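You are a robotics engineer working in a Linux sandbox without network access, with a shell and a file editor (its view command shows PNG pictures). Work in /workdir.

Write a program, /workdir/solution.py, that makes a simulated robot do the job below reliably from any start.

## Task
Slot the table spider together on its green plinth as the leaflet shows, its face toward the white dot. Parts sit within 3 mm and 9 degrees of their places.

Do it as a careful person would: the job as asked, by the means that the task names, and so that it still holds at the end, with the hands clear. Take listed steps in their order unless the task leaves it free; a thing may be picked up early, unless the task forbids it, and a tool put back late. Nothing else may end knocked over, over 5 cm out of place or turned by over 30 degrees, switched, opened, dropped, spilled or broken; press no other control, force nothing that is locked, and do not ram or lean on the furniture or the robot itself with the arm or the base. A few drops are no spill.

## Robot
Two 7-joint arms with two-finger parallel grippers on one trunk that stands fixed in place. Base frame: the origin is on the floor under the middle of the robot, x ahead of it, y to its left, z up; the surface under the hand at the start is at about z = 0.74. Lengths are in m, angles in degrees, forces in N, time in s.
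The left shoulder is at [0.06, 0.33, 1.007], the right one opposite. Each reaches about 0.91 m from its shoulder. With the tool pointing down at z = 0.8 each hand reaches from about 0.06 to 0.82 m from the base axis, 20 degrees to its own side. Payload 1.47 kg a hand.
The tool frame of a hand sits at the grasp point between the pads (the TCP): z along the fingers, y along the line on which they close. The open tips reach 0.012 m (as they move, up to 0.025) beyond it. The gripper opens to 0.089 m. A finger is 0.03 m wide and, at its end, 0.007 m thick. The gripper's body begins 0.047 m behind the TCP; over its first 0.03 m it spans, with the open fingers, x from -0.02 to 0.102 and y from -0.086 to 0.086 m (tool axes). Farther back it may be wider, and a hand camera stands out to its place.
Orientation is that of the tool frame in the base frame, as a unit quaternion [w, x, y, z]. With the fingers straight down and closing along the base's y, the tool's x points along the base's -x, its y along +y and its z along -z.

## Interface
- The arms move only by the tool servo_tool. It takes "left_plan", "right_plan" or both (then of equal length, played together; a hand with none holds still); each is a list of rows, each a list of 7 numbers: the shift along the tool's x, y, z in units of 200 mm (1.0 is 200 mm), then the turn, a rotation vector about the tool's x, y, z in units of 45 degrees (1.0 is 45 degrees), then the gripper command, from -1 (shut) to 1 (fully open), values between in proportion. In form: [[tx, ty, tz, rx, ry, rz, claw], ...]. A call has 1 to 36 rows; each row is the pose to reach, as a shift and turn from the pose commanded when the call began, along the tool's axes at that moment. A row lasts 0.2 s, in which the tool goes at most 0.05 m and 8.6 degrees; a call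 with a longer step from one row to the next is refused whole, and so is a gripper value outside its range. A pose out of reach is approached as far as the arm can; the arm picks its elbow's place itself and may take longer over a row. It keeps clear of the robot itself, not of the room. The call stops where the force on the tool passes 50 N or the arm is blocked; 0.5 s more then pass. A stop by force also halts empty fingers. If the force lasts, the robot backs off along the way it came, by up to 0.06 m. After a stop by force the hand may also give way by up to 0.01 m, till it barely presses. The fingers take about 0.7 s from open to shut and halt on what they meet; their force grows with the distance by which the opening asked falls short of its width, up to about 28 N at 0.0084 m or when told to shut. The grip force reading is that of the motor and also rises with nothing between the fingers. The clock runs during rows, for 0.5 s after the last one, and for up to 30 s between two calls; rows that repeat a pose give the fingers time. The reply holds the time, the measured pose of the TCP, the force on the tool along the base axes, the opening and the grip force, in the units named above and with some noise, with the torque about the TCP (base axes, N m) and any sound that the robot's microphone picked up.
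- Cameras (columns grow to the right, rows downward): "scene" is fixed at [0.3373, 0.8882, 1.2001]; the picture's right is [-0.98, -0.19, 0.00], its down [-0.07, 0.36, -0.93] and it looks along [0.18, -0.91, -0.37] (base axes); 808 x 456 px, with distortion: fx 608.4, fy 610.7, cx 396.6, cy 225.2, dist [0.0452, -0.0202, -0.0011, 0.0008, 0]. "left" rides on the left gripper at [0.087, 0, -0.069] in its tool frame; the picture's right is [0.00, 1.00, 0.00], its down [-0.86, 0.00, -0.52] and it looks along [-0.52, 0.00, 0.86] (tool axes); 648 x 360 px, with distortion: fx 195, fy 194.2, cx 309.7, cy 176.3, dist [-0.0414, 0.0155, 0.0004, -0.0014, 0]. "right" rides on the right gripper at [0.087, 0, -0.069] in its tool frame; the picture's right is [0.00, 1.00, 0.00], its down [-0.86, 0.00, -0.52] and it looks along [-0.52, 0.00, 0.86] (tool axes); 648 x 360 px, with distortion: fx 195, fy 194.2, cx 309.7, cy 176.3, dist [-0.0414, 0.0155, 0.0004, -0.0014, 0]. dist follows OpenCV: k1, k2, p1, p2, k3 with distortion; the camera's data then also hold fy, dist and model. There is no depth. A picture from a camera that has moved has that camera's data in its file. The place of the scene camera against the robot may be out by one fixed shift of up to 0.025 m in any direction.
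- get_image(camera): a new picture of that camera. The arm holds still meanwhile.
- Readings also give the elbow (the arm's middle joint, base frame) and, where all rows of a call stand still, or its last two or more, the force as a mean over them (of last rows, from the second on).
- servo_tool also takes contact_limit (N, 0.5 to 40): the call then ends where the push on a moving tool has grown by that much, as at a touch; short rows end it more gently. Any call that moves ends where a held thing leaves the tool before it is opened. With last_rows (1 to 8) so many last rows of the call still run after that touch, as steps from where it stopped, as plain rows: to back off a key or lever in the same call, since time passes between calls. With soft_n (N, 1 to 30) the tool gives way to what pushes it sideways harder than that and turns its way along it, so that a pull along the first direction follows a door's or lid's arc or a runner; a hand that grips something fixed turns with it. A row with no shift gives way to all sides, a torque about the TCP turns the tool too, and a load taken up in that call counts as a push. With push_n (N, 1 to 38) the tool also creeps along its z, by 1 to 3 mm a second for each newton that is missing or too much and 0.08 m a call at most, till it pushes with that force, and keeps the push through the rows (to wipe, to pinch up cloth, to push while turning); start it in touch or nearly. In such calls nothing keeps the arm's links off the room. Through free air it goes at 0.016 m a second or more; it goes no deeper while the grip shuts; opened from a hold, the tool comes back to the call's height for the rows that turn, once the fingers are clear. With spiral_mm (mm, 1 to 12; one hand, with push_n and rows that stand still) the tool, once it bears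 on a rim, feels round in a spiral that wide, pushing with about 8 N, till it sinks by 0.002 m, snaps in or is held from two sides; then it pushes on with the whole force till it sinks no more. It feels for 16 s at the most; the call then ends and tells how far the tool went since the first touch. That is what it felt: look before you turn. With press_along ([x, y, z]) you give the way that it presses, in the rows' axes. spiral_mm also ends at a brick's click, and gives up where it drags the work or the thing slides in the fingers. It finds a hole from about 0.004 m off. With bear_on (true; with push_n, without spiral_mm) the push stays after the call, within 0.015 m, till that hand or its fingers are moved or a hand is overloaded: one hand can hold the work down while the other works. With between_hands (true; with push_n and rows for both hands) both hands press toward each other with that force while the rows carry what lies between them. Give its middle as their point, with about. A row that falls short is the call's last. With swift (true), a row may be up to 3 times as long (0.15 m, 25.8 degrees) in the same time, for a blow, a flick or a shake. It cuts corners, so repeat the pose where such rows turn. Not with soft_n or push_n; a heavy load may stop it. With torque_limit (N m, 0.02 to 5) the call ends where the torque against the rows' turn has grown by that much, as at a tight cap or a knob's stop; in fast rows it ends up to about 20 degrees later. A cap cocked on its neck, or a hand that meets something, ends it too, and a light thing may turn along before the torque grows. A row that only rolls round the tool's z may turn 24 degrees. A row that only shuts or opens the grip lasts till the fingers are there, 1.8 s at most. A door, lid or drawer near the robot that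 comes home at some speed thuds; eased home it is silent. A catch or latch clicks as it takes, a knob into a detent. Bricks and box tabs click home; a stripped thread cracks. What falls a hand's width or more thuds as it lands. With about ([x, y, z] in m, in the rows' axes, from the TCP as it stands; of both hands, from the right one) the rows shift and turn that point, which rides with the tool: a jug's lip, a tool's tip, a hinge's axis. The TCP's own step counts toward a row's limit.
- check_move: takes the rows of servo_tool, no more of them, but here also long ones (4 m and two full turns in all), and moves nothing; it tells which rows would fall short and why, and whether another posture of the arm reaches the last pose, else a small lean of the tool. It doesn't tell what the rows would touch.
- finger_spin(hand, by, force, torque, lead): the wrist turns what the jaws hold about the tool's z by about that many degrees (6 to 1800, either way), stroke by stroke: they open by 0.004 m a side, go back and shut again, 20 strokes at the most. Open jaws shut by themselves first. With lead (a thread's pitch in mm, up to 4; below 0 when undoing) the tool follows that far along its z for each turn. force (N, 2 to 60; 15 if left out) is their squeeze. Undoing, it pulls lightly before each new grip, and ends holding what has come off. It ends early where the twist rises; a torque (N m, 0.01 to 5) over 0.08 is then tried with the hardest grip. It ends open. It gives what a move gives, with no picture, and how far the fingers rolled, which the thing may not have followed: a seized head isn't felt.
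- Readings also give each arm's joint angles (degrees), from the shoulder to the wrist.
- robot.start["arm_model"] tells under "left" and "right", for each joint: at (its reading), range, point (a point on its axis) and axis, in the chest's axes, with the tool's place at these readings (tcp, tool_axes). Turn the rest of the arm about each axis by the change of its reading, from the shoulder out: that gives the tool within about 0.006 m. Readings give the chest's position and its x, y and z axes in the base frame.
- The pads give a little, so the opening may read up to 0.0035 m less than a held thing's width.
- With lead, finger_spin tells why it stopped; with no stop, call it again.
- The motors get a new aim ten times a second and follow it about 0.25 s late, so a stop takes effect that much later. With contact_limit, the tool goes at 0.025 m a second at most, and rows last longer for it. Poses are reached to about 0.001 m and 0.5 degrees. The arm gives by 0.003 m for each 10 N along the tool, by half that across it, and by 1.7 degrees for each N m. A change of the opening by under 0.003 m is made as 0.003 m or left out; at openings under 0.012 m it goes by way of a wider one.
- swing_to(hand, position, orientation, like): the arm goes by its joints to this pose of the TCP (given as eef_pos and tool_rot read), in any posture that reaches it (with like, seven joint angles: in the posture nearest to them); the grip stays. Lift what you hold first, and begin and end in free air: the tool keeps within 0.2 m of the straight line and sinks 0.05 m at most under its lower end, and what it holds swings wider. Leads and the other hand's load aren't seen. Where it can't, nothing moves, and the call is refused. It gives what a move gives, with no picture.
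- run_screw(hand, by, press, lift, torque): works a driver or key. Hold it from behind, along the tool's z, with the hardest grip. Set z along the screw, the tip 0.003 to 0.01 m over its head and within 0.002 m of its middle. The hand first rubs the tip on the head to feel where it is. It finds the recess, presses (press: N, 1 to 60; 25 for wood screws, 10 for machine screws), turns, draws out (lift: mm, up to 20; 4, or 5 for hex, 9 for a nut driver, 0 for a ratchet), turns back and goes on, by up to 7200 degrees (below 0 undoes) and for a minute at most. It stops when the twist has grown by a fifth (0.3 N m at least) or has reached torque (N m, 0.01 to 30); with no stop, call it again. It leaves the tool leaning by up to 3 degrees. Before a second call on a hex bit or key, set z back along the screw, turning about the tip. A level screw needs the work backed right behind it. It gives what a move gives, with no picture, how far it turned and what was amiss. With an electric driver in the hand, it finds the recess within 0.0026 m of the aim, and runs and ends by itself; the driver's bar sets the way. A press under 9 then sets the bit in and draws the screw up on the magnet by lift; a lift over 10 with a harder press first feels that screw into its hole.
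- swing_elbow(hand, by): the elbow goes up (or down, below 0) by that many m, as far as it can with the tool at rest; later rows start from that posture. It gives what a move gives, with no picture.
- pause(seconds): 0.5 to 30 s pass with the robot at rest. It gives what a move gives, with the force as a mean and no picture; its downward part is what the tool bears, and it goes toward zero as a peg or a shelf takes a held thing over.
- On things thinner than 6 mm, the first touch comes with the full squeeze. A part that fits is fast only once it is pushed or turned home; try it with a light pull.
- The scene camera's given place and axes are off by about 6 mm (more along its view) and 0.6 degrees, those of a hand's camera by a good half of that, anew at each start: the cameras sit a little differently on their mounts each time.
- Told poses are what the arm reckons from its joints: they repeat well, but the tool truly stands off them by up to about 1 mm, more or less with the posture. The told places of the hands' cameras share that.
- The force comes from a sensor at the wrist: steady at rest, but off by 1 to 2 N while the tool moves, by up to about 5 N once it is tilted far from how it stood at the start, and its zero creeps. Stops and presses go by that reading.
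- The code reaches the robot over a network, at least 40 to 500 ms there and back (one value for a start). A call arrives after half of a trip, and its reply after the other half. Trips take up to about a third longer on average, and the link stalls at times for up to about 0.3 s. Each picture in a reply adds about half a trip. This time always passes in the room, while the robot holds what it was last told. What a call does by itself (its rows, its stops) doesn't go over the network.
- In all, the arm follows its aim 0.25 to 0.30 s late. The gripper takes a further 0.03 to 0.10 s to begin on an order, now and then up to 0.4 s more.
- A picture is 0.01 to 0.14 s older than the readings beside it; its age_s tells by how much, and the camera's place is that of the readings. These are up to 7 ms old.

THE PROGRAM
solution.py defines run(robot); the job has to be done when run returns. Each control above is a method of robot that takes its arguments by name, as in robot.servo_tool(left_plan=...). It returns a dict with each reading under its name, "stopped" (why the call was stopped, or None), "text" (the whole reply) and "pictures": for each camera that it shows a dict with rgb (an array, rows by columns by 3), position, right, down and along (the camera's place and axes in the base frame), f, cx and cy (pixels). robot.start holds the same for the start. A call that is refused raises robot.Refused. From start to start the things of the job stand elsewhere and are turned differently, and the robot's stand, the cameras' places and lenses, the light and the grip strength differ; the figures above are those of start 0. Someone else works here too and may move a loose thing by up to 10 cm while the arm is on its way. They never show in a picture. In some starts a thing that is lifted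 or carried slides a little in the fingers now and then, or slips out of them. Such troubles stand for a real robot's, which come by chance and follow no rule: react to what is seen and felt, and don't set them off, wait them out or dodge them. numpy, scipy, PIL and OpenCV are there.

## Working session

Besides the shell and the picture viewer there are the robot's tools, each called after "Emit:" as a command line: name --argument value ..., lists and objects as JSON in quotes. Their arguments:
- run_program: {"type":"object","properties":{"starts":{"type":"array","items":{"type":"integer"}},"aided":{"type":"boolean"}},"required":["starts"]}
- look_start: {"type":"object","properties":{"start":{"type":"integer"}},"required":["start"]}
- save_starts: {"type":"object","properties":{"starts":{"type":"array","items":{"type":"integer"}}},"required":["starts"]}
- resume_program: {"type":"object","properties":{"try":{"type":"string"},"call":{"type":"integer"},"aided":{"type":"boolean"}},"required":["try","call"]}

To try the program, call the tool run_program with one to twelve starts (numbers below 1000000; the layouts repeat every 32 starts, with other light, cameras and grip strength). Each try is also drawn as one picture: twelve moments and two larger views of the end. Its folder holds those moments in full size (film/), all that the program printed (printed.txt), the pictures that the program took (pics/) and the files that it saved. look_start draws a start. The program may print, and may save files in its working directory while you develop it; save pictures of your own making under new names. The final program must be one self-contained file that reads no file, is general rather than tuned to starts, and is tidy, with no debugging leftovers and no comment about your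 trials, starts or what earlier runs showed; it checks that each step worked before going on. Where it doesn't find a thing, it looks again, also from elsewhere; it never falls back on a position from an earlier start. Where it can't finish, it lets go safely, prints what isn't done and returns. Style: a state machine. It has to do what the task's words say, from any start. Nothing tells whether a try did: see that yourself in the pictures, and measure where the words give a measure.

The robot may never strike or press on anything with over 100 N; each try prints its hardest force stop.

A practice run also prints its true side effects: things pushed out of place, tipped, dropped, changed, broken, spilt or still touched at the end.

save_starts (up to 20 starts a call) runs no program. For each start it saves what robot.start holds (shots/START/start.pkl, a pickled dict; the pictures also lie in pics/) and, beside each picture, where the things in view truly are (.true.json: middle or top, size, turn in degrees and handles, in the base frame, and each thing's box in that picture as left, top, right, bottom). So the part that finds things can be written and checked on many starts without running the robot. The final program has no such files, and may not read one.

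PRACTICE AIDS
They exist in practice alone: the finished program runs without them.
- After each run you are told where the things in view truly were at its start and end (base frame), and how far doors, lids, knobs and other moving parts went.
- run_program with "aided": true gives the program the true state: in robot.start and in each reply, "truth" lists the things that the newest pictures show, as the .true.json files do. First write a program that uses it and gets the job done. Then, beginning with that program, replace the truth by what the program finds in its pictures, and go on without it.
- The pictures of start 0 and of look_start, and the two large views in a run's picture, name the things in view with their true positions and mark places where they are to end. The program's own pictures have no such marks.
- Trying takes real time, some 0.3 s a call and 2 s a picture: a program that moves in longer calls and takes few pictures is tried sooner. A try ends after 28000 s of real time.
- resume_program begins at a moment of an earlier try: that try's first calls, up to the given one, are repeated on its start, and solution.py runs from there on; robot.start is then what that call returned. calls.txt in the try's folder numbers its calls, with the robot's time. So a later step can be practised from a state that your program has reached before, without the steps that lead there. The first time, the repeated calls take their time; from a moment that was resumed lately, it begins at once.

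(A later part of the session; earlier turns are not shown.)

```bash
cd /workdir && ls -la . src dev runs && cat src/p1_geometry.py src/p2_shapes.py
```

```text
.:
total 64
drwxr-xr-x  8 agent agent  4096 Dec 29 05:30 .
drwxr-xr-x 22 root  root   4096 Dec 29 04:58 ..
drwxr-xr-x  2 agent agent  4096 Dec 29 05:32 dev
drwxr-xr-x  2 agent agent  4096 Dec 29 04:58 pics
drwxr-xr-x  9 agent agent  4096 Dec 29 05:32 runs
drwxr-xr-x 34 agent agent  4096 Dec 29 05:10 shots
-rw-r--r--  1 agent agent 31503 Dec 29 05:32 solution.py
drwxr-xr-x  2 agent agent  4096 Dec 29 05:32 src
drwxr-xr-x  3 agent agent  4096 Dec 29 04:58 start0

dev:
total 11956
drwxr-xr-x 2 agent agent    4096 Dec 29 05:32 .
drwxr-xr-x 8 agent agent    4096 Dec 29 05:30 ..
-rw-r--r-- 1 agent agent 2218140 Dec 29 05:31 a.png
-rw-r--r-- 1 agent agent 3562762 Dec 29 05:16 b.png
-rw-r--r-- 1 agent agent    2847 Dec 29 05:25 base.py
-rw-r--r-- 1 agent agent    2311 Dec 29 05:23 cal0.py
-rw-r--r-- 1 agent agent     373 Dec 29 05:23 cal2.pkl
-rw-r--r-- 1 agent agent    1079 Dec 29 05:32 dbg.py
-rw-r--r-- 1 agent agent     753 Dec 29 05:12 ex1.py
-rw-r--r-- 1 agent agent    1735 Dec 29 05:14 ex2.py
-rw-r--r-- 1 agent agent    1978 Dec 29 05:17 ex3.py
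-rw-r--r-- 1 agent agent    2064 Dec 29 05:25 ex4.py
-rw-r--r-- 1 agent agent    2763 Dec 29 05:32 ex5.py
-rw-r--r-- 1 agent agent     678 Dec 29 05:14 kin0.py
-rw-r--r-- 1 agent agent    1563 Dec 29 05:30 lib.py
-rw-r--r-- 1 agent agent 6372970 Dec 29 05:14 m1.png
-rw-r--r-- 1 agent agent     602 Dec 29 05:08 mont.py
-rw-r--r-- 1 agent agent     533 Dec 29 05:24 r1.py
-rw-r--r-- 1 agent agent     868 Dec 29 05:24 r2.py
-rw-r--r-- 1 agent agent     902 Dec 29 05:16 show.py
-rw-r--r-- 1 agent agent    1075 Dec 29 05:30 t1.py
-rw-r--r-- 1 agent agent    1603 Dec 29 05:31 t2.py
-rw-r--r-- 1 agent agent     359 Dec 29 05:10 truth.py
-rw-r--r-- 1 agent agent    1599 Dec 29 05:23 vis0.py

runs:
total 36
drwxr-xr-x 9 agent agent 4096 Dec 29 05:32 .
drwxr-xr-x 8 agent agent 4096 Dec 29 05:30 ..
drwxr-xr-x 3 agent agent 4096 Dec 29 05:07 002_start1
drwxr-xr-x 4 agent agent 4096 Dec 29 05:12 004_start0
drwxr-xr-x 4 agent agent 4096 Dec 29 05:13 005_start0
drwxr-xr-x 4 agent agent 4096 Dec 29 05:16 006_start2
drwxr-xr-x 4 agent agent 4096 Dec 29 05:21 007_start2
drwxr-xr-x 4 agent agent 4096 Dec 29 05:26 008_start2
drwxr-xr-x 4 agent agent 4096 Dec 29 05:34 009_start2

src:
total 44
drwxr-xr-x 2 agent agent  4096 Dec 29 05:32 .
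drwxr-xr-x 8 agent agent  4096 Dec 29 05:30 ..
-rw-r--r-- 1 agent agent  1697 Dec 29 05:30 p1_geometry.py
-rw-r--r-- 1 agent agent  9746 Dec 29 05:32 p2_shapes.py
-rw-r--r-- 1 agent agent 12722 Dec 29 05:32 p3_vision.py
-rw-r--r-- 1 agent agent  3496 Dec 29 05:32 p4_arms.py
from dataclasses import dataclass

import cv2
import numpy as np
from scipy.spatial.transform import Rotation

# ---------------------------------------------------------------------------------------------
# Poses: 4 x 4 matrices, lengths in m, angles in degrees
# ---------------------------------------------------------------------------------------------
MM = 0.001
UP = np.array([0.0, 0.0, 1.0])
inv = np.linalg.inv
norm = np.linalg.norm


def frame(position=(0, 0, 0), axes=np.eye(3)):
    pose = np.eye(4)
    pose[:3, :3], pose[:3, 3] = axes, position
    return pose


def shift(x=0.0, y=0.0, z=0.0):
    return frame((x, y, z))


def turn(axis, angle):
    return frame(axes=Rotation.from_euler(axis, angle, degrees=True).as_matrix())


def from_step(step):
    """The pose of a shift and a rotation vector."""
    return frame(step[:3], Rotation.from_rotvec(step[3:], degrees=True).as_matrix())


def to_step(pose):
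    return np.r_[pose[:3, 3], Rotation.from_matrix(pose[:3, :3]).as_rotvec(degrees=True)]


def tidy(pose):
    """The nearest true rotation, with the same position."""
    return frame(pose[:3, 3], Rotation.from_matrix(pose[:3, :3]).as_matrix())


def apply(pose, points):
    return np.asarray(points) @ pose[:3, :3].T + pose[:3, 3]


def moved(pose, by):
    """The pose shifted along the base axes."""
    return frame(by) @ pose


def heading(vector):
    return float(np.degrees(np.arctan2(vector[1], vector[0])))


def wrap(angle):
    return (angle + 180.0) % 360.0 - 180.0


def unit(vectors):
    return vectors / np.maximum(norm(vectors, axis=-1, keepdims=True), 1e-12)


def levelled(pose):
    return frame(pose[:3, 3]) @ turn("z", heading(pose[:3, 0]))


# ---------------------------------------------------------------------------------------------
# The kit. A plate lies in its own x-z plane with its foot at z = 0; outlines are in mm.
# A board's frame is in the middle of its top. The plinth's x runs from the dot to the tail.
# ---------------------------------------------------------------------------------------------
THICK = 4.0 * MM
TABLE_Z = 0.74
TAB_DEPTH = 8.0 * MM
RACK_DEPTH = 9.0 * MM
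NOTCH_FLOOR = 52.0 * MM       # above the plinth
SPINE_TOP = 64.0 * MM
DARK, BRIGHT, EITHER, PALE_LINE, DARK_LINE = range(5)    # how an edge looks, from the inside out


def arc(x, z, rx, rz, start, end):
    angles = np.radians(np.linspace(start, end, int(abs(end - start) / 6) + 2))
    return list(zip(x + rx * np.cos(angles), z + rz * np.sin(angles)))


def mirrored(right_half):
    return right_half + [(-x, z) for x, z in reversed(right_half)]


def slot_side(foot, top):
    return [(2.2, top), (2.2, foot + 3), (3.7, foot)]


def disc_outline(rx, rz, height, slot):
    middle = height - rz
    start = -np.degrees(np.arcsin(min(middle / rz, np.cos(4.0 / rx))))
    return [mirrored(slot_side(0, slot) + arc(0, middle, rx, rz, start, 89))]


def legs_outline(foot, ankle, knee, hip):
    """Each joint is given by the point of the inner and of the outer edge."""
    inner, outer = zip(hip, knee, ankle, foot)
    angle = [np.degrees(np.arctan2(z - 59, x)) for x, z in hip]
    return [mirrored(slot_side(41.4, 51) + arc(0, 59, 18, 18, -77, angle[0]) + list(inner[1:])
                     + list(outer[:0:-1]) + arc(0, 59, 18, 18, angle[1], 89))]


def spine_outline():
    side = [(50, 8), (50, 16), (30, 27), (30, 47), (100, 47), (102.5, 49.5), (102.5, 69.5), (100, 72)]
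    for x in (90, 70, 50, 30, 10):
        side += [(x + 3.7, 72), (x + 2.2, 69), (x + 2.2, 60), (x - 2.2, 60), (x - 2.2, 69), (x - 3.7, 72)]
    tabs = [(-41, 8), (-41, 1), (-40, 0), (-24, 0), (-23, 1), (-23, 8),
            (10, 8), (10, 1), (11, 0), (40.6, 0), (41.6, 1), (41.6, 8)]
    return [tabs + mirrored(side), arc(0, 28, 9, 9, 360, 6)]


def along_lines(starts, ends, spacing):
    """Evenly spaced points on line segments, and the segments' directions."""
    lengths = norm(ends - starts, axis=1)
    edges = np.r_[0, np.cumsum(lengths)]
    at = np.arange(spacing / 2, edges[-1], spacing)
    index = np.searchsorted(edges, at, side="right") - 1
    directions = unit(ends - starts)[index]
    return starts[index] + directions * (at - edges[index])[:, None], directions


def clip_to_box(origins, rays, low, high):
    """The stretch of each ray, between 0 and 1, that lies in a box."""
    rays = np.where(np.abs(rays) < 1e-9, 1e-9, rays)
    a, b = (low - origins) / rays, (high - origins) / rays
    return np.maximum(np.minimum(a, b).max(1), 0), np.minimum(np.maximum(a, b).min(1), 1)


class Plate:
    """A flat part with dark cut edges."""
    CELL = 0.25 * MM

    def __init__(self, name, loops, colour, slot_top=0.0, grip_height=0.0):
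        self.name, self.colour = name, colour
        self.slot_top, self.grip_height = slot_top * MM, grip_height * MM
        self.loops = [np.array(loop, float) * MM for loop in loops]
        flat, ways = zip(*(along_lines(c, np.roll(c, -1, 0), 1.5 * MM) for c in self.loops))
        self.points = np.insert(np.vstack(flat), 1, 0, axis=1)
        self.ways = np.insert(np.vstack(ways), 1, 0, axis=1)
        self.normals = self.ways[:, ::-1] * (1, 0, -1)
        self.height = self.loops[0][:, 1].max()
        self.half_width = self.loops[0][:, 0].max()
        self.low = np.array([-self.half_width, -THICK / 2, 0]) - 2 * MM
        self.high = np.array([self.half_width, THICK / 2, self.height]) + 2 * MM
        mask = np.zeros(np.ceil((self.high - self.low)[[2, 0]] / self.CELL).astype(int) + 1, np.uint8)
        cv2.fillPoly(mask, [np.round((c - self.low[[0, 2]]) / self.CELL).astype(np.int32) for c in self.loops], 1)
        self.depth = (cv2.distanceTransform(mask, cv2.DIST_L2, 3)
                      - cv2.distanceTransform(1 - mask, cv2.DIST_L2, 3)) * self.CELL
        rows, columns = np.nonzero(self.depth[::8, ::8] > 2 * MM)
        self.inside = np.c_[columns, 0 * rows, rows] * 8 * self.CELL + self.low * (1, 0, 1)

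    def edges(self, eye, focal):
        """Points, directions, outward directions and looks of the edges that face the eye."""
        sight = eye - self.points
        facing = (sight * self.normals).sum(1) > 0
        across = np.array([0, 1.0 if eye[1] > 0 else -1.0, 0])
        half = across * THICK / 2
        sideways = np.broadcast_to(across, self.points.shape)
        width = THICK * focal * np.abs(unit(np.cross(sight, self.ways))[:, 1]) / norm(sight, axis=1)
        if abs(eye[1]) < 2 * THICK:
            sets = [(facing, half, sideways, DARK), (facing, -half, -sideways, DARK),
                    (~facing, half, self.normals, DARK)][:2]
        elif self.colour in ("black", "purple"):
            sets = [(~facing, half, self.normals, DARK), (facing, -half, self.normals, DARK)]
        else:
            wide, slim = facing & (width > 2.5), facing & (width < 1.0)
            sets = [(~facing, half, self.normals, EITHER), (slim, 0 * half, self.normals, EITHER),
                    (facing & ~wide & ~slim, 0 * half, self.normals, DARK_LINE),
                    (wide, half, self.normals, BRIGHT), (wide, -half, self.normals, DARK)]
        parts = [(self.points[m] + at, self.ways[m], out[m], np.full(m.sum(), look)) for m, at, out, look in sets]
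        return [np.concatenate(column) for column in zip(*parts)]

    def hides(self, points, eye, margin):
        """Which points the plate, grown by the margin, covers from the eye."""
        rays = eye - points
        slab = np.array([0, 2 * MM - margin, 0])
        start, end = clip_to_box(points, rays, self.low + slab, self.high - slab)
        hidden = np.zeros(len(points), bool)
        near = start < end
        at = start[near, None] + (end - start)[near, None] * np.linspace(0, 1, 40)
        cells = ((points[near, None] + at[..., None] * rays[near, None] - self.low) / self.CELL).astype(int)
        hidden[near] = (self.depth[cells[..., 2], cells[..., 0]] > -margin).any(1)
        return hidden


class Board:
    """A rack or the plinth; slots lists each plate that it holds with that plate's place."""

    def __init__(self, name, size, colour, slots=(), lines=()):
        self.name, self.colour = name, colour
        self.half, self.thick = np.array(size[:2]) * MM / 2, size[2] * MM
        self.slots = [(plate, shift(x * MM, y * MM, -RACK_DEPTH)) for plate, x, y in slots]
        self.corners = np.array([(1, 1, 0), (-1, 1, 0), (-1, -1, 0), (1, -1, 0)]) * np.r_[self.half, 0]
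        points, ways = along_lines(self.corners, np.roll(self.corners, -1, 0), 4 * MM)
        straight = (np.abs(points[:, :2]) < self.half - 6 * MM).any(1)
        self.points, self.ways = points[straight], ways[straight]
        self.lines = along_lines(*np.transpose(lines, (1, 0, 2)) * MM, 4 * MM) if len(lines) else None

    def edges(self, eye, focal):
        normals = np.cross(self.ways, UP)
        sight = eye - self.points
        width = self.thick * focal * (sight * normals).sum(1) / (sight ** 2).sum(1)
        clear = (width > 2) | (width < 0.3)
        parts = [(self.points[clear], self.ways[clear], normals[clear], np.where(width > 2, BRIGHT, EITHER)[clear])]
        if self.lines:
            points, ways = self.lines
            parts.append((points, ways, np.cross(ways, UP), np.full(len(points), PALE_LINE)))
        return [np.concatenate(column) for column in zip(*parts)]

    def hides(self, points, eye, margin):
        start, end = clip_to_box(points, eye - points, np.r_[-self.half, -self.thick], np.r_[self.half, 2 * margin])
        return start < end


def web_lines():
    def polar(radius, angle):
        return radius * np.cos(np.radians(angle)), radius * np.sin(np.radians(angle)), 0

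    lines = []
    for angle in range(0, 360, 30):
        spans = ((55, 71), (77, 86)) if angle % 180 == 0 else ((16, 27), (33, 49), (55, 71), (77, 93))
        lines += [(polar(a, angle), polar(b, angle)) for a, b in spans]
    return lines


SPINE = Plate("spine", spine_outline(), "wood", grip_height=52)
SMALL = Plate("small disc", disc_outline(21, 21, 41, 13), "yellow", 13, 28)
MEDIUM = Plate("medium disc", disc_outline(30, 30, 59, 16.5), "orange", 16.5, 40)
LARGE = Plate("large disc", disc_outline(37, 37, 73, 18.5), "purple", 18.5, 53)
FACE = Plate("face", disc_outline(25, 27.5, 54, 10.5), "grey", 10.5, 34)
SHORT = Plate("short leg pair", legs_outline([(58, 0), (66, 0)], [(49.3, 47.5), (56.7, 50.5)],
                                             [(31, 74.5), (32.5, 85)], [(17.6, 62.8), (13.2, 71.2)]), "black", 51, 65)
LONG = Plate("long leg pair", legs_outline([(92, 0), (100, 0)], [(78.3, 61.5), (85.7, 64.5)],
                                           [(49.5, 100), (50, 111)], [(17, 64.9), (12, 72.4)]), "black", 51, 65)
PLINTH = Board("plinth", (220, 220, 12), "green", lines=web_lines())
DISC_RACK = Board("disc rack", (260, 290, 13), "wood", [(SPINE, 0, 75), (LARGE, -5, -20), (FACE, 5, -100),
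                                                    (MEDIUM, -80, -100), (MEDIUM, 90, -20),
                                                    (SMALL, -90, -20), (SMALL, 85, -100)])
LEG_RACK = Board("leg rack", (260, 290, 13), "wood", [(SHORT, 40, -50), (SHORT, -40, -115), (LONG, 0, 20), (LONG, 0, 100)])
DOT = np.array([-97.0, 0, 2.0]) * MM

# The leaflet's steps after the spine: each part and its notch along the plinth's x.
LEAFLET = [(SMALL, 90), (MEDIUM, 70), (LARGE, 50), (MEDIUM, 30), (SMALL, 10),
           (SHORT, -10), (LONG, -30), (LONG, -50), (SHORT, -70), (FACE, -90)]
```

```bash
cd /workdir && cat src/p3_vision.py src/p4_arms.py
```

```text
# ---------------------------------------------------------------------------------------------
# Seeing: outlines are fitted to the edges in the hand cameras' pictures
# ---------------------------------------------------------------------------------------------
CAMERA_IN_TOOL = tidy(frame((0.0866, 0, -0.0696), np.array([(0, 1, 0), (-0.8557, 0, -0.5175), (-0.5175, 0, 0.8557)]).T))


def finger_reach(gap):
    """How far the tips stand beyond the TCP at this opening."""
    return np.sqrt(0.055 ** 2 - (gap / 2 - 0.0089) ** 2) - 0.030


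def hand_boxes(gap):
    """Boxes (low corner, high corner) in the tool frame that enclose the fingers and the palm."""
    tip, pad = finger_reach(gap), gap / 2
    one = [((-0.017, pad, tip - 0.045), (0.017, pad + 0.009, tip + 0.001)),
           ((-0.011, pad, tip - 0.045), (0.011, pad + 0.015, tip - 0.006)),
           ((-0.018, pad, -0.060), (0.018, pad + 0.035, tip - 0.036)),
           ((-0.018, min(pad, 0.015), -0.060), (0.018, max(pad + 0.045, 0.07), tip - 0.052))]
    other = [((a[0], -b[1], a[2]), (b[0], -a[1], b[2])) for a, b in one]
    return np.array(one + other + [((-0.03, -0.06, -0.15), (0.03, 0.06, -0.055))])


@dataclass(eq=False)
class Thing:
    """A shape and its pose: in the base frame, or in the tool frame of the hand that holds it."""
    shape: object
    pose: np.ndarray
    hand: str = None


class View:
    """One picture of a hand's camera; mount is that camera's offset from its told place."""

    def __init__(self, picture, hand, mount, tools, gaps):
        self.hand, self.mount, self.gaps = hand, mount, gaps
        self.image = cv2.GaussianBlur(picture["rgb"].astype(np.float32), (0, 0), 0.5)
        self.told = tidy(frame(picture["position"], np.array([picture[k] for k in ("right", "down", "along")]).T))
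        self.tools = {**tools, hand: self.told @ inv(CAMERA_IN_TOOL)}
        self.slack = Thing(None, np.eye(4))
        self.focal = np.array([picture["f"], picture.get("fy", picture["f"])])
        self.centre = np.array([picture["cx"], picture["cy"]])
        self.lens = picture.get("dist", np.zeros(5))

    @property
    def camera(self):
        return self.told @ self.mount.pose @ self.slack.pose

    def place_of(self, thing):
        return self.tools[thing.hand] @ thing.pose if thing.hand else thing.pose

    def pixels(self, points):
        """Pixels of points given in the camera's frame."""
        x, y = np.clip(points[..., :2] / np.maximum(points[..., 2:], 1e-3), -2.5, 2.5).T
        k1, k2, p1, p2, k3 = self.lens
        r2 = x * x + y * y
        gain = 1 + r2 * (k1 + r2 * (k2 + r2 * k3))
        bent = np.array([x * gain + 2 * p1 * x * y + p2 * (r2 + 2 * x * x),
                         y * gain + 2 * p2 * x * y + p1 * (r2 + 2 * y * y)])
        return bent.T * self.focal + self.centre

    def project(self, points):
        return self.pixels(apply(inv(self.camera), points))

    def sample(self, pixels):
        grid = pixels.astype(np.float32)
        return cv2.remap(self.image, grid[..., 0], grid[..., 1], cv2.INTER_LINEAR, borderMode=cv2.BORDER_REPLICATE)

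    def colours(self, points):
        return self.sample(self.project(points)[:, None])[:, 0] if len(points) else np.zeros((0, 3))

    def sees(self, points, others=()):
        """Which points (base frame) are in the picture and clear of the hands and the other things."""
        pixels = self.project(points)
        seen = ((pixels > 5) & (pixels < np.array(self.image.shape[1::-1]) - 6)).all(1)
        seen &= apply(inv(self.camera), points)[:, 2] > 0.02
        eye = self.camera[:3, 3]
        for hand, tool in self.tools.items():
            local = apply(inv(tool), points)
            rays = apply(inv(tool), eye) - local
            for low, high in hand_boxes(self.gaps[hand]):
                start, end = clip_to_box(local, rays, low, high)
                seen &= start >= end
        for other in others:
            back = inv(self.place_of(other))
            seen[seen] = ~other.shape.hides(apply(back, points[seen]), apply(back, eye), 1 * MM)
        return seen


@dataclass
class Match:
    """Outline points of a thing, and where their edges were found in a view."""
    view: View
    thing: Thing
    points: np.ndarray
    normals: np.ndarray
    found: np.ndarray
    weights: np.ndarray

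    def misses(self):
        return ((self.view.project(apply(self.view.place_of(self.thing), self.points)) - self.found) * self.normals).sum(1)


def match_edges(view, thing, scene, reach):
    """Search across each visible outline point, within reach pixels, for an edge of the right look."""
    place = view.place_of(thing)
    eye = apply(inv(place), view.camera[:3, 3])
    points, ways, outward, looks = thing.shape.edges(eye, view.focal[0])
    keep = view.sees(apply(place, points), [other for other in scene if other is not thing])
    if isinstance(thing.shape, Plate):
        keep &= ~thing.shape.hides(points, eye, -0.4 * MM)
    pixels = view.project(apply(place, points))
    along = view.project(apply(place, points + ways * MM)) - pixels
    keep &= norm(along, axis=1) > 0.15
    points, outward, looks, pixels, along = (a[keep] for a in (points, outward, looks, pixels, along))
    if not len(points):
        return Match(view, thing, points, pixels, pixels, np.zeros(0))
    density = np.minimum(norm(along, axis=1), 1.0)
    along = unit(along)
    normals = along[:, ::-1] * (1, -1)
    normals *= np.where(((view.project(apply(place, points + outward * MM)) - pixels) * normals).sum(1) < 0, -1, 1)[:, None]

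    offsets = np.arange(-reach - 2.5, reach + 2.51, 0.5)
    grid = pixels[:, None] + offsets[None, :, None] * normals[:, None]
    profile = sum(view.sample(grid + side * along[:, None]) for side in (-0.8, 0, 0.8)) / 3
    grey = profile @ np.array([0.35, 0.5, 0.15], np.float32)
    rise = grey[:, 5:-3] - grey[:, 3:-5]
    bump = (grey[:, 4:-4] - (grey[:, :-8] + grey[:, 8:]) / 2) * 0.7
    change = norm(profile[:, 5:-3] - profile[:, 3:-5], axis=2) / np.sqrt(3)
    strength = np.choose(looks[:, None], [rise, -rise, change, bump, -bump])
    before, here, after = strength[:, :-2], strength[:, 1:-1], strength[:, 2:]
    contrast = here / (0.3 * grey[:, 5:-5] + 25)
    offsets = offsets[5:-5]
    score = np.where((here >= before) & (here > after) & (contrast > 0.07),
                     np.sqrt(np.abs(contrast)) * np.exp(-0.7 * (offsets / reach) ** 2), 0)
    best = np.arange(len(points)), score.argmax(1)
    fine = 0.25 * (before - after)[best] / np.minimum((before - 2 * here + after)[best], -1e-6)
    found = pixels + (offsets[best[1]] + np.clip(fine, -0.25, 0.25))[:, None] * normals
    weights = np.where(score[best] > 0, np.clip(contrast[best] / 0.3, 0, 1) * density, 0)
    return Match(view, thing, points, normals, found, weights)


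def spread(x=0.0, y=0.0, z=0.0, rx=0.0, ry=0.0, rz=0.0):
    """How far a pose may be off along and about its own axes, in mm and degrees."""
    return np.maximum([x * MM, y * MM, z * MM, rx, ry, rz], 1e-7)


def fit(views, things, free, scene=(), reaches=(6, 4, 3, 2, 1.5)):
    """Adjust the free poses (a dict of thing: spread) till the things' outlines lie on the edges.

    Returns for each thing the share of its visible outline that has an edge, and that outline's size.
    """
    column = {thing: slice(6 * i, 6 * i + 6) for i, thing in enumerate(free)}
    first = {thing: thing.pose for thing in free}
    sigma = np.concatenate(list(free.values()))
    for reach in reaches:
        matches = [match_edges(view, thing, scene, reach) for view in views for thing in things]
        for _ in range(3):
            normal = np.eye(len(sigma))
            pull = np.concatenate([to_step(inv(first[thing]) @ thing.pose) for thing in free]) / sigma
            for match in matches:
                to_camera = inv(match.view.camera) @ match.view.place_of(match.thing)
                local = apply(to_camera, match.points)
                pixels = match.view.pixels(local)
                miss = ((pixels - match.found) * match.normals).sum(1)
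                slope = np.array([((match.view.pixels(local + step) - pixels) * match.normals).sum(1)
                                  for step in np.eye(3) * 1e-5]).T / 1e-5
                own = slope @ to_camera[:3, :3]
                rows = np.zeros((len(miss), len(sigma)))
                if match.thing in column:
                    rows[:, column[match.thing]] = np.c_[own, np.radians(np.cross(match.points, own))]
                for offset in (match.view.mount, match.view.slack):
                    if offset in column and not (offset is match.view.slack and match.thing.hand == match.view.hand):
                        rows[:, column[offset]] = -np.c_[slope, np.radians(np.cross(local, slope))]
                weights = match.weights / (1 + (miss / (0.3 * reach)) ** 2) / 0.7 ** 2
                rows *= sigma
                normal += rows.T @ (rows * weights[:, None])
                pull += rows.T @ (weights * miss)
            step = -np.linalg.solve(normal, pull) * sigma
            for thing in free:
                thing.pose = thing.pose @ from_step(step[column[thing]])
    result = {}
    for thing in things:
        good = np.concatenate([(m.weights > 0) & (np.abs(m.misses()) < 0.8) for m in matches if m.thing is thing])
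        result[thing] = (good.mean() if len(good) else 0.0, len(good))
    return result


def has_colour(rgb, colour):
    """Which pixels could be of the colour, under any usual light."""
    r, g, b = np.moveaxis(rgb + 4.0, -1, 0)
    return {"green": (g > 1.13 * r) & (g > 1.25 * b),
            "wood": (r > 1.4 * b) & (r > 1.03 * g) & (g > 0.55 * r) & (g > 1.1 * b),
            "yellow": (r > 1.8 * b) & (g > 0.6 * r) & (g > 1.8 * b),
            "orange": (r > 1.7 * g) & (r > 2 * b),
            "purple": (b > 1.2 * g) & (r > 1.05 * g),
            "grey": (r < 1.5 * b) & (g < 1.3 * b) & (b < 1.2 * g) & (g > 25),
            "black": np.maximum(r, g) < 75}[colour]


def find_boards(views, board, count=1, others=()):
    """Rough poses and scores of the likeliest boards of this size and colour, from a plan view."""
    cell, top = 4 * MM, TABLE_Z + board.thick
    xs, ys = np.arange(0.2, 1.1, cell), np.arange(-0.8, 0.8, cell)
    ground = np.stack([*np.meshgrid(xs, ys, indexing="ij"), np.full((len(xs), len(ys)), top)], -1)
    votes, voters = np.zeros(ground.shape[:2], np.float32), np.zeros(ground.shape[:2], np.float32)
    for view in views:
        seen = view.sees(ground.reshape(-1, 3), others).reshape(votes.shape)
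        coloured = has_colour(view.sample(view.project(ground.reshape(-1, 3)).reshape(*votes.shape, 2)), board.colour)
        weight = seen / norm(ground - view.camera[:3, 3], axis=2) ** 4
        votes += weight * np.where(coloured, 1, -1)
        voters += weight
    votes /= np.maximum(voters, 1e-6)
    span = np.arange(-55, 56) * cell
    around = np.stack([*np.meshgrid(span, span, indexing="ij"), np.zeros((111, 111))], -1)
    angles = np.arange(0, 90 if board.half[0] == board.half[1] else 180, 2.0)
    scores = []
    for angle in angles:
        beyond = (np.abs(apply(turn("z", -angle), around)[..., :2]) - board.half).max(2)
        inside, border, outside = beyond < 0, (beyond < 0) & (beyond > -0.012), (beyond >= 0) & (beyond < 0.012)
        kernel = 0.4 * inside / inside.sum() + 0.3 * border / border.sum() - 0.3 * outside / outside.sum()
        scores.append(cv2.filter2D(votes, -1, kernel.astype(np.float32), borderType=cv2.BORDER_CONSTANT))
    scores, found = np.array(scores), []
    for _ in range(count):
        k, i, j = np.unravel_index(scores.argmax(), scores.shape)
        found.append((frame(ground[i, j]) @ turn("z", angles[k]), float(scores[k, i, j])))
        scores[:, norm(ground - ground[i, j], axis=2) < 0.2] = -1
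    return found


def dot_brightness(views, pose, others=()):
    """How white the place of the dot is, were the plinth to lie like this."""
    spot = apply(pose, DOT + np.array([(x, y, 0) for x in (-4, 0, 4) for y in (-4, 4)]) * MM)
    colours = np.vstack([view.colours(spot[view.sees(spot, others)]) for view in views])
    return float(np.median(colours.min(1) / (colours.max(1) + 5))) if len(colours) else 0.0


def colour_share(views, thing, others=()):
    """The share of the plate's visible face that has the plate's colour, and how many points show."""
    votes = []
    for view in views:
        points = apply(view.place_of(thing), thing.shape.inside)
        seen = view.sees(points, [other for other in others if other is not thing])
        votes.extend(has_colour(view.colours(points[seen]), thing.shape.colour))
    return (float(np.mean(votes)) if votes else 0.0), len(votes)


# ---------------------------------------------------------------------------------------------
# Moving
# ---------------------------------------------------------------------------------------------
HANDS = ("left", "right")
SIDE = {"left": 1.0, "right": -1.0}
OTHER = {"left": "right", "right": "left"}
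FULL_GAP = 0.0888
POINTING_DOWN = frame(axes=np.diag([-1.0, 1.0, -1.0]))


class Trouble(Exception):
    """A step did not work out."""


def tool_pose(position, yaw, pitch=0.0):
    """Fingers down, the camera looking toward yaw; a pitch lifts the fingers that way."""
    return frame(position) @ turn("z", yaw) @ turn("y", -pitch) @ POINTING_DOWN


class Arms:
    """Both arms: keeps the commanded poses, the newest readings and the cameras' offsets."""

    def __init__(self, robot):
        self.robot, self.reading = robot, robot.start
        self.aim = {hand: self.pose(hand) for hand in HANDS}
        self.opening = {hand: self.gap(hand) for hand in HANDS}
        self.mount = {hand: Thing(None, np.eye(4)) for hand in HANDS}

    def pose(self, hand):
        quaternion = np.roll(self.reading[f"{hand}_tool_rot"], -1)
        return frame(self.reading[f"{hand}_eef_pos"], Rotation.from_quat(quaternion).as_matrix())

    def gap(self, hand):
        return self.reading[f"{hand}_finger_gap"]

    def force(self, hand):
        return np.array(self.reading[f"{hand}_force"])

    def rest(self, seconds=0.5):
        self.reading = self.robot.pause(seconds=seconds)

    def look(self, hand):
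        picture = self.robot.get_image(camera=hand)["pictures"][hand]
        return View(picture, hand, self.mount[hand], {h: self.pose(h) for h in HANDS}, {h: self.gap(h) for h in HANDS})

    def play(self, hand, poses, **options):
        """Run one row for each pose. Returns why the call was stopped, or None."""
        start, claw = self.aim[hand], np.clip(2 * self.opening[hand] / FULL_GAP - 1, -1, 1)
        rows = [[*(to_step(inv(start) @ pose) / np.repeat([0.2, 45.0], 3)).tolist(), float(claw)] for pose in poses]
        self.reading = self.robot.servo_tool(**{f"{hand}_plan": rows}, **options)
        stopped, reached = self.reading["stopped"], self.pose(hand)
        self.aim[hand] = tidy(poses[-1])
        miss = to_step(inv(poses[-1]) @ reached)
        if stopped and "row's line" in stopped:
            way = unit(poses[-1][:3, 3] - start[:3, 3])
            self.aim[hand] = frame(start[:3, 3] + way * (way @ (reached - start)[:3, 3]), poses[-1][:3, :3])
        elif stopped or norm(miss[:3]) > 6 * MM or norm(miss[3:]) > 2.5:
            self.aim[hand] = reached
            stopped = stopped or "fell short"
        return stopped

    def move(self, hand, *goals, step=0.035, settle=1, **options):
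        """Go straight from goal to goal, at most step a row. Returns why it stopped, or None."""
        poses, last = [], self.aim[hand]
        for goal in goals:
            change = to_step(inv(last) @ goal)
            count = int(max(norm(change[:3]) / step, norm(change[3:]) / 8.0) + 0.999) or 1
            poses += [last @ from_step(change * (i + 1) / count) for i in range(count)]
            last = goal
        poses += [last] * settle
        for i in range(0, len(poses), 36):
            stopped = self.play(hand, poses[i:i + 36], **options)
            if stopped:
                return stopped
        return None

    def grip(self, hand, opening):
        self.opening[hand] = opening
        self.play(hand, [self.aim[hand]] * 3)
```

```bash
cd /workdir && cat dev/dbg.py dev/ex5.py dev/lib.py dev/truth.py dev/t1.py
```

```text
import pickle
np.set_printoptions(precision=2,suppress=True,linewidth=200)
LOG=[]
def ps(T):
    e=Rotation.from_matrix(T[:3,:3]).as_euler('xyz',degrees=True); return f"[{T[0,3]*1000:.2f} {T[1,3]*1000:.2f} {T[2,3]*1000:.2f} | {e[0]:.2f} {e[1]:.2f} {e[2]:.2f}]"
class Spy:
    def __init__(s,r): s.r=r; s.start=r.start; s.Refused=r.Refused; s.last=r.start; s.truth=r.start.get('truth'); s.n=0
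    def __getattr__(s,k):
        f=getattr(s.r,k)
        def g(**a):
            o=f(**a); s.n+=1
            if 'left_eef_pos' in o: s.last=o
            if k=='get_image':
                p=dict(o['pictures'][a['camera']]); p['cam']=a['camera']; p['tag']=str(s.n); p['truth']=o.get('truth'); s.truth=o.get('truth')
                p['last']={k:v for k,v in s.last.items() if k not in('pictures','arm_model','truth')}; LOG.append(p)
            return o
        return g
    def tr(s,*names):
        return [(t['name'],t['centre'],t['yaw'],t['tilt']) for t in s.truth or [] if any(n in t['name'] for n in names) and 'centre' in t]
def dump(): pickle.dump(LOG,open('views.pkl','wb'))
def run(robot):
    robot=Spy(robot); A=Arms(robot)
    try: go(robot,A)
    finally: dump()
def go(robot,A):
    A.mount['left'].pose=from_step(np.array([2.83e-3,0.19e-3,-2.99e-3,-0.08,-0.13,0.07])); A.mount['right'].pose=from_step(np.array([-2.05e-3,2.12e-3,10.39e-3,-0.22,0.42,-0.21]))
    h='right'
    def st(tag=''): print('   ',tag,'pos',A.pose(h)[:3,3]*1000,'err',(A.pose(h)-A.aim[h])[:3,3]*1000,'F',A.force(h),'T',A.reading[h+'_torque'],'gap',A.gap(h),A.reading[h+'_finger_force'],(A.reading['stopped'] or '')[:70])
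    A.move('left',tool_pose((0.42,0.35,1.05),30))
    sp=Thing(SPINE,shift(0.638,-0.257,0.744)@turn('z',-92))
    rack=Thing(DISC_RACK,shift(0.563,-0.255,0.753)@turn('z',-92))
    A.opening[h]=0.03
    G=shift(0,0,0.052+0.0245)@POINTING_DOWN
    A.move(h,moved(sp.pose@G,(-0.05,0,0.08))); v1=A.look(h)
    A.move(h,moved(sp.pose@G,(0,0,0.04))); v2=A.look(h)
    print(fit([v1,v2],[sp],{sp:spread(3,3,1,1,1,2)},[rack]).values(),ps(sp.pose))
    A.move(h,sp.pose@G,step=0.01); v=A.look(h); st()
    print(fit([v],[sp],{sp:spread(.3,3,.3,.3,.1,2)},[rack]).values(),ps(sp.pose))
    held=Thing(SPINE,inv(v.tools[h])@sp.pose,h); print('before grip',ps(held.pose))
    A.grip(h,0); st()
    A.move(h,moved(A.aim[h],(0,0,0.015)),step=0.005); A.move(h,moved(A.aim[h],(0,0,0.1)))
    P=Thing(PLINTH,shift(0.578,0.024,0.752)@turn('z',-4.3))
    A.move(h,moved(P.pose@G,(0,0,0.1)),moved(P.pose@G,(0,0,0.004)))
    def measure():
        v=A.look(h)
        r=fit([v],[P,held],{P:spread(3,3,1,.3,.3,1),held:spread(.3,1,.3,.3,.1,1)},[P,held],reaches=(4,3,2,1.5))
        rel=inv(P.pose)@v.place_of(held)
        print('rel',ps(rel),'P',ps(P.pose),'held',ps(held.pose),np.round(r[P],2),np.round(r[held],2),'cam-aim',(v.tools[h]-A.aim[h])[:3,3]*1000,'eef-aim',(A.pose(h)-A.aim[h])[:3,3]*1000)
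        return v,rel
    measure()
    for d in [(0,0,0),(0,0.3,0),(0,0.3,0),(0,0.3,0),(0,-0.3,0),(0,-0.3,0),(0,-1,0),(1,0,0),(-1,0,0),(0,0.7,0),(0,0,-2)]:
        A.move(h,moved(A.aim[h],np.array(d)*MM)); print(d,end=' '); measure()
    for i in range(3):
        v,rel=measure()
        want=P.pose@shift(0,0,0.002)
        A.move(h,A.aim[h]@inv(v.tools[h])@want@inv(held.pose))
    measure()
    print(A.move(h,moved(A.aim[h],(0,0,-0.013)),step=0.002,settle=0,contact_limit=6)); st(); measure(); print(robot.tr('spine','plinth'))
    for i in range(3):
        print(A.move(h,moved(A.aim[h],(-0.006,0,0)),step=0.003,contact_limit=20)); st()
    measure(); print(robot.tr('spine','plinth'))
    A.move(h,moved(A.aim[h],(0,0,0.002)),step=0.003); st('pull'); A.move(h,moved(A.aim[h],(0,0,-0.002)),step=0.003); st()
    for g in (0.006,0.009,0.012,0.02): A.grip(h,g); st(g)
    A.move(h,moved(A.aim[h],(0,0,0.05))); A.look(h); print(robot.tr('spine','plinth'))
import glob,pickle
for _f in sorted(glob.glob('/workdir/src/p[1-3]*.py')): exec(compile(open(_f).read(),_f,'exec'))
np.set_printoptions(precision=4,suppress=True,linewidth=170)
def reading_tools(r):
    return ({h:frame(r[h+'_eef_pos'],Rotation.from_quat(np.roll(r[h+'_tool_rot'],-1)).as_matrix()) for h in ('left','right')},{h:r[h+'_finger_gap'] for h in ('left','right')})
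def draw(view,things,scene=(),scale=3,reach=2,crop=None):
    im=cv2.resize(view.image[:,:,::-1].clip(0,255).astype(np.uint8),None,fx=scale,fy=scale,interpolation=cv2.INTER_CUBIC)
    for t in things:
        m=match_edges(view,t,scene,reach)
        if not len(m.points): continue
        px=view.project(apply(view.place_of(t),m.points)); ms=m.misses()
        for p,w,e in zip(px,m.weights,ms):
            c=(0,0,255) if w==0 else (0,255,255) if abs(e)>0.8 else (255,255,0)
            cv2.circle(im,tuple(np.round(((p+0.5)*scale-0.5)*4).astype(int)),3,c,-1,cv2.LINE_AA,2)
    im=im[::-1,::-1]
    if crop: im=im[int(crop[1]*scale):int(crop[3]*scale),int(crop[0]*scale):int(crop[2]*scale)]
    return np.ascontiguousarray(im)
def tile(ims,cols,out):
    h=max(i.shape[0] for i in ims); w=max(i.shape[1] for i in ims); rows=-(-len(ims)//cols)
    M=np.zeros((rows*h,cols*w,3),np.uint8)
    for k,i in enumerate(ims): M[k//cols*h:k//cols*h+i.shape[0],k%cols*w:k%cols*w+i.shape[1]]=i
    cv2.imwrite(out,M)
def ps(T): 
    e=Rotation.from_matrix(T[:3,:3]).as_euler('xyz',degrees=True); return f"[{T[0,3]*1000:.2f} {T[1,3]*1000:.2f} {T[2,3]*1000:.2f} | {e[0]:.2f} {e[1]:.2f} {e[2]:.2f}]"
import json,pickle,numpy as np
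def truth(s):
    th={}
    for c in ['scene','left','right']:
        for t in json.load(open(f'/workdir/shots/{s}/pics/000_{c}.true.json'))['things']:
            th[(t['name'],tuple(t.get('centre',t.get('top',[]))))]=t
    return list(th.values())
def start(s): return pickle.load(open(f'/workdir/shots/{s}/start.pkl','rb'))
from lib import *
from truth import *
import time
for s in range(32):
    d=start(s); th=truth(s); t0=time.time()
    M={h:Thing(None,np.eye(4)) for h in ('left','right')}
    V=[View(d['pictures'][h],h,M[h],*reading_tools(d)) for h in M]
    (P,sc),=find_boards(V,PLINTH)
    db=[dot_brightness(V,P@turn('z',90*k)) for k in range(4)]; P=P@turn('z',90*np.argmax(db))
    t=[t for t in th if t['name']=='web plinth'][0]
    o=f"{s} plinth {sc:.2f} {np.round((P[:2,3]-t['centre'][:2])*1000)} {wrap(heading(P[:3,0])-t['yaw']-90):.0f} {np.round(sorted(db)[-2:],2)}"
    for R,sc in find_boards(V,DISC_RACK,3):
        best=[]
        for b in (DISC_RACK,LEG_RACK):
            for k in (0,180):
                Q=R@turn('z',k); T=[Thing(p,Q@x) for p,x in b.slots]
                best.append((np.mean([colour_share(V,t,T)[0] for t in T]),b.name,Q))
        best.sort(key=lambda x:-x[0]); Q=best[0][2]
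        o+=f" | {sc:.2f} {best[0][1][:3]} {best[0][0]:.2f}/{best[1][0]:.2f} {np.round(Q[:2,3],3)} {heading(Q[:3,0]):.0f}" if sc>0.3 else ''
    print(o,f'{time.time()-t0:.1f}s')
```

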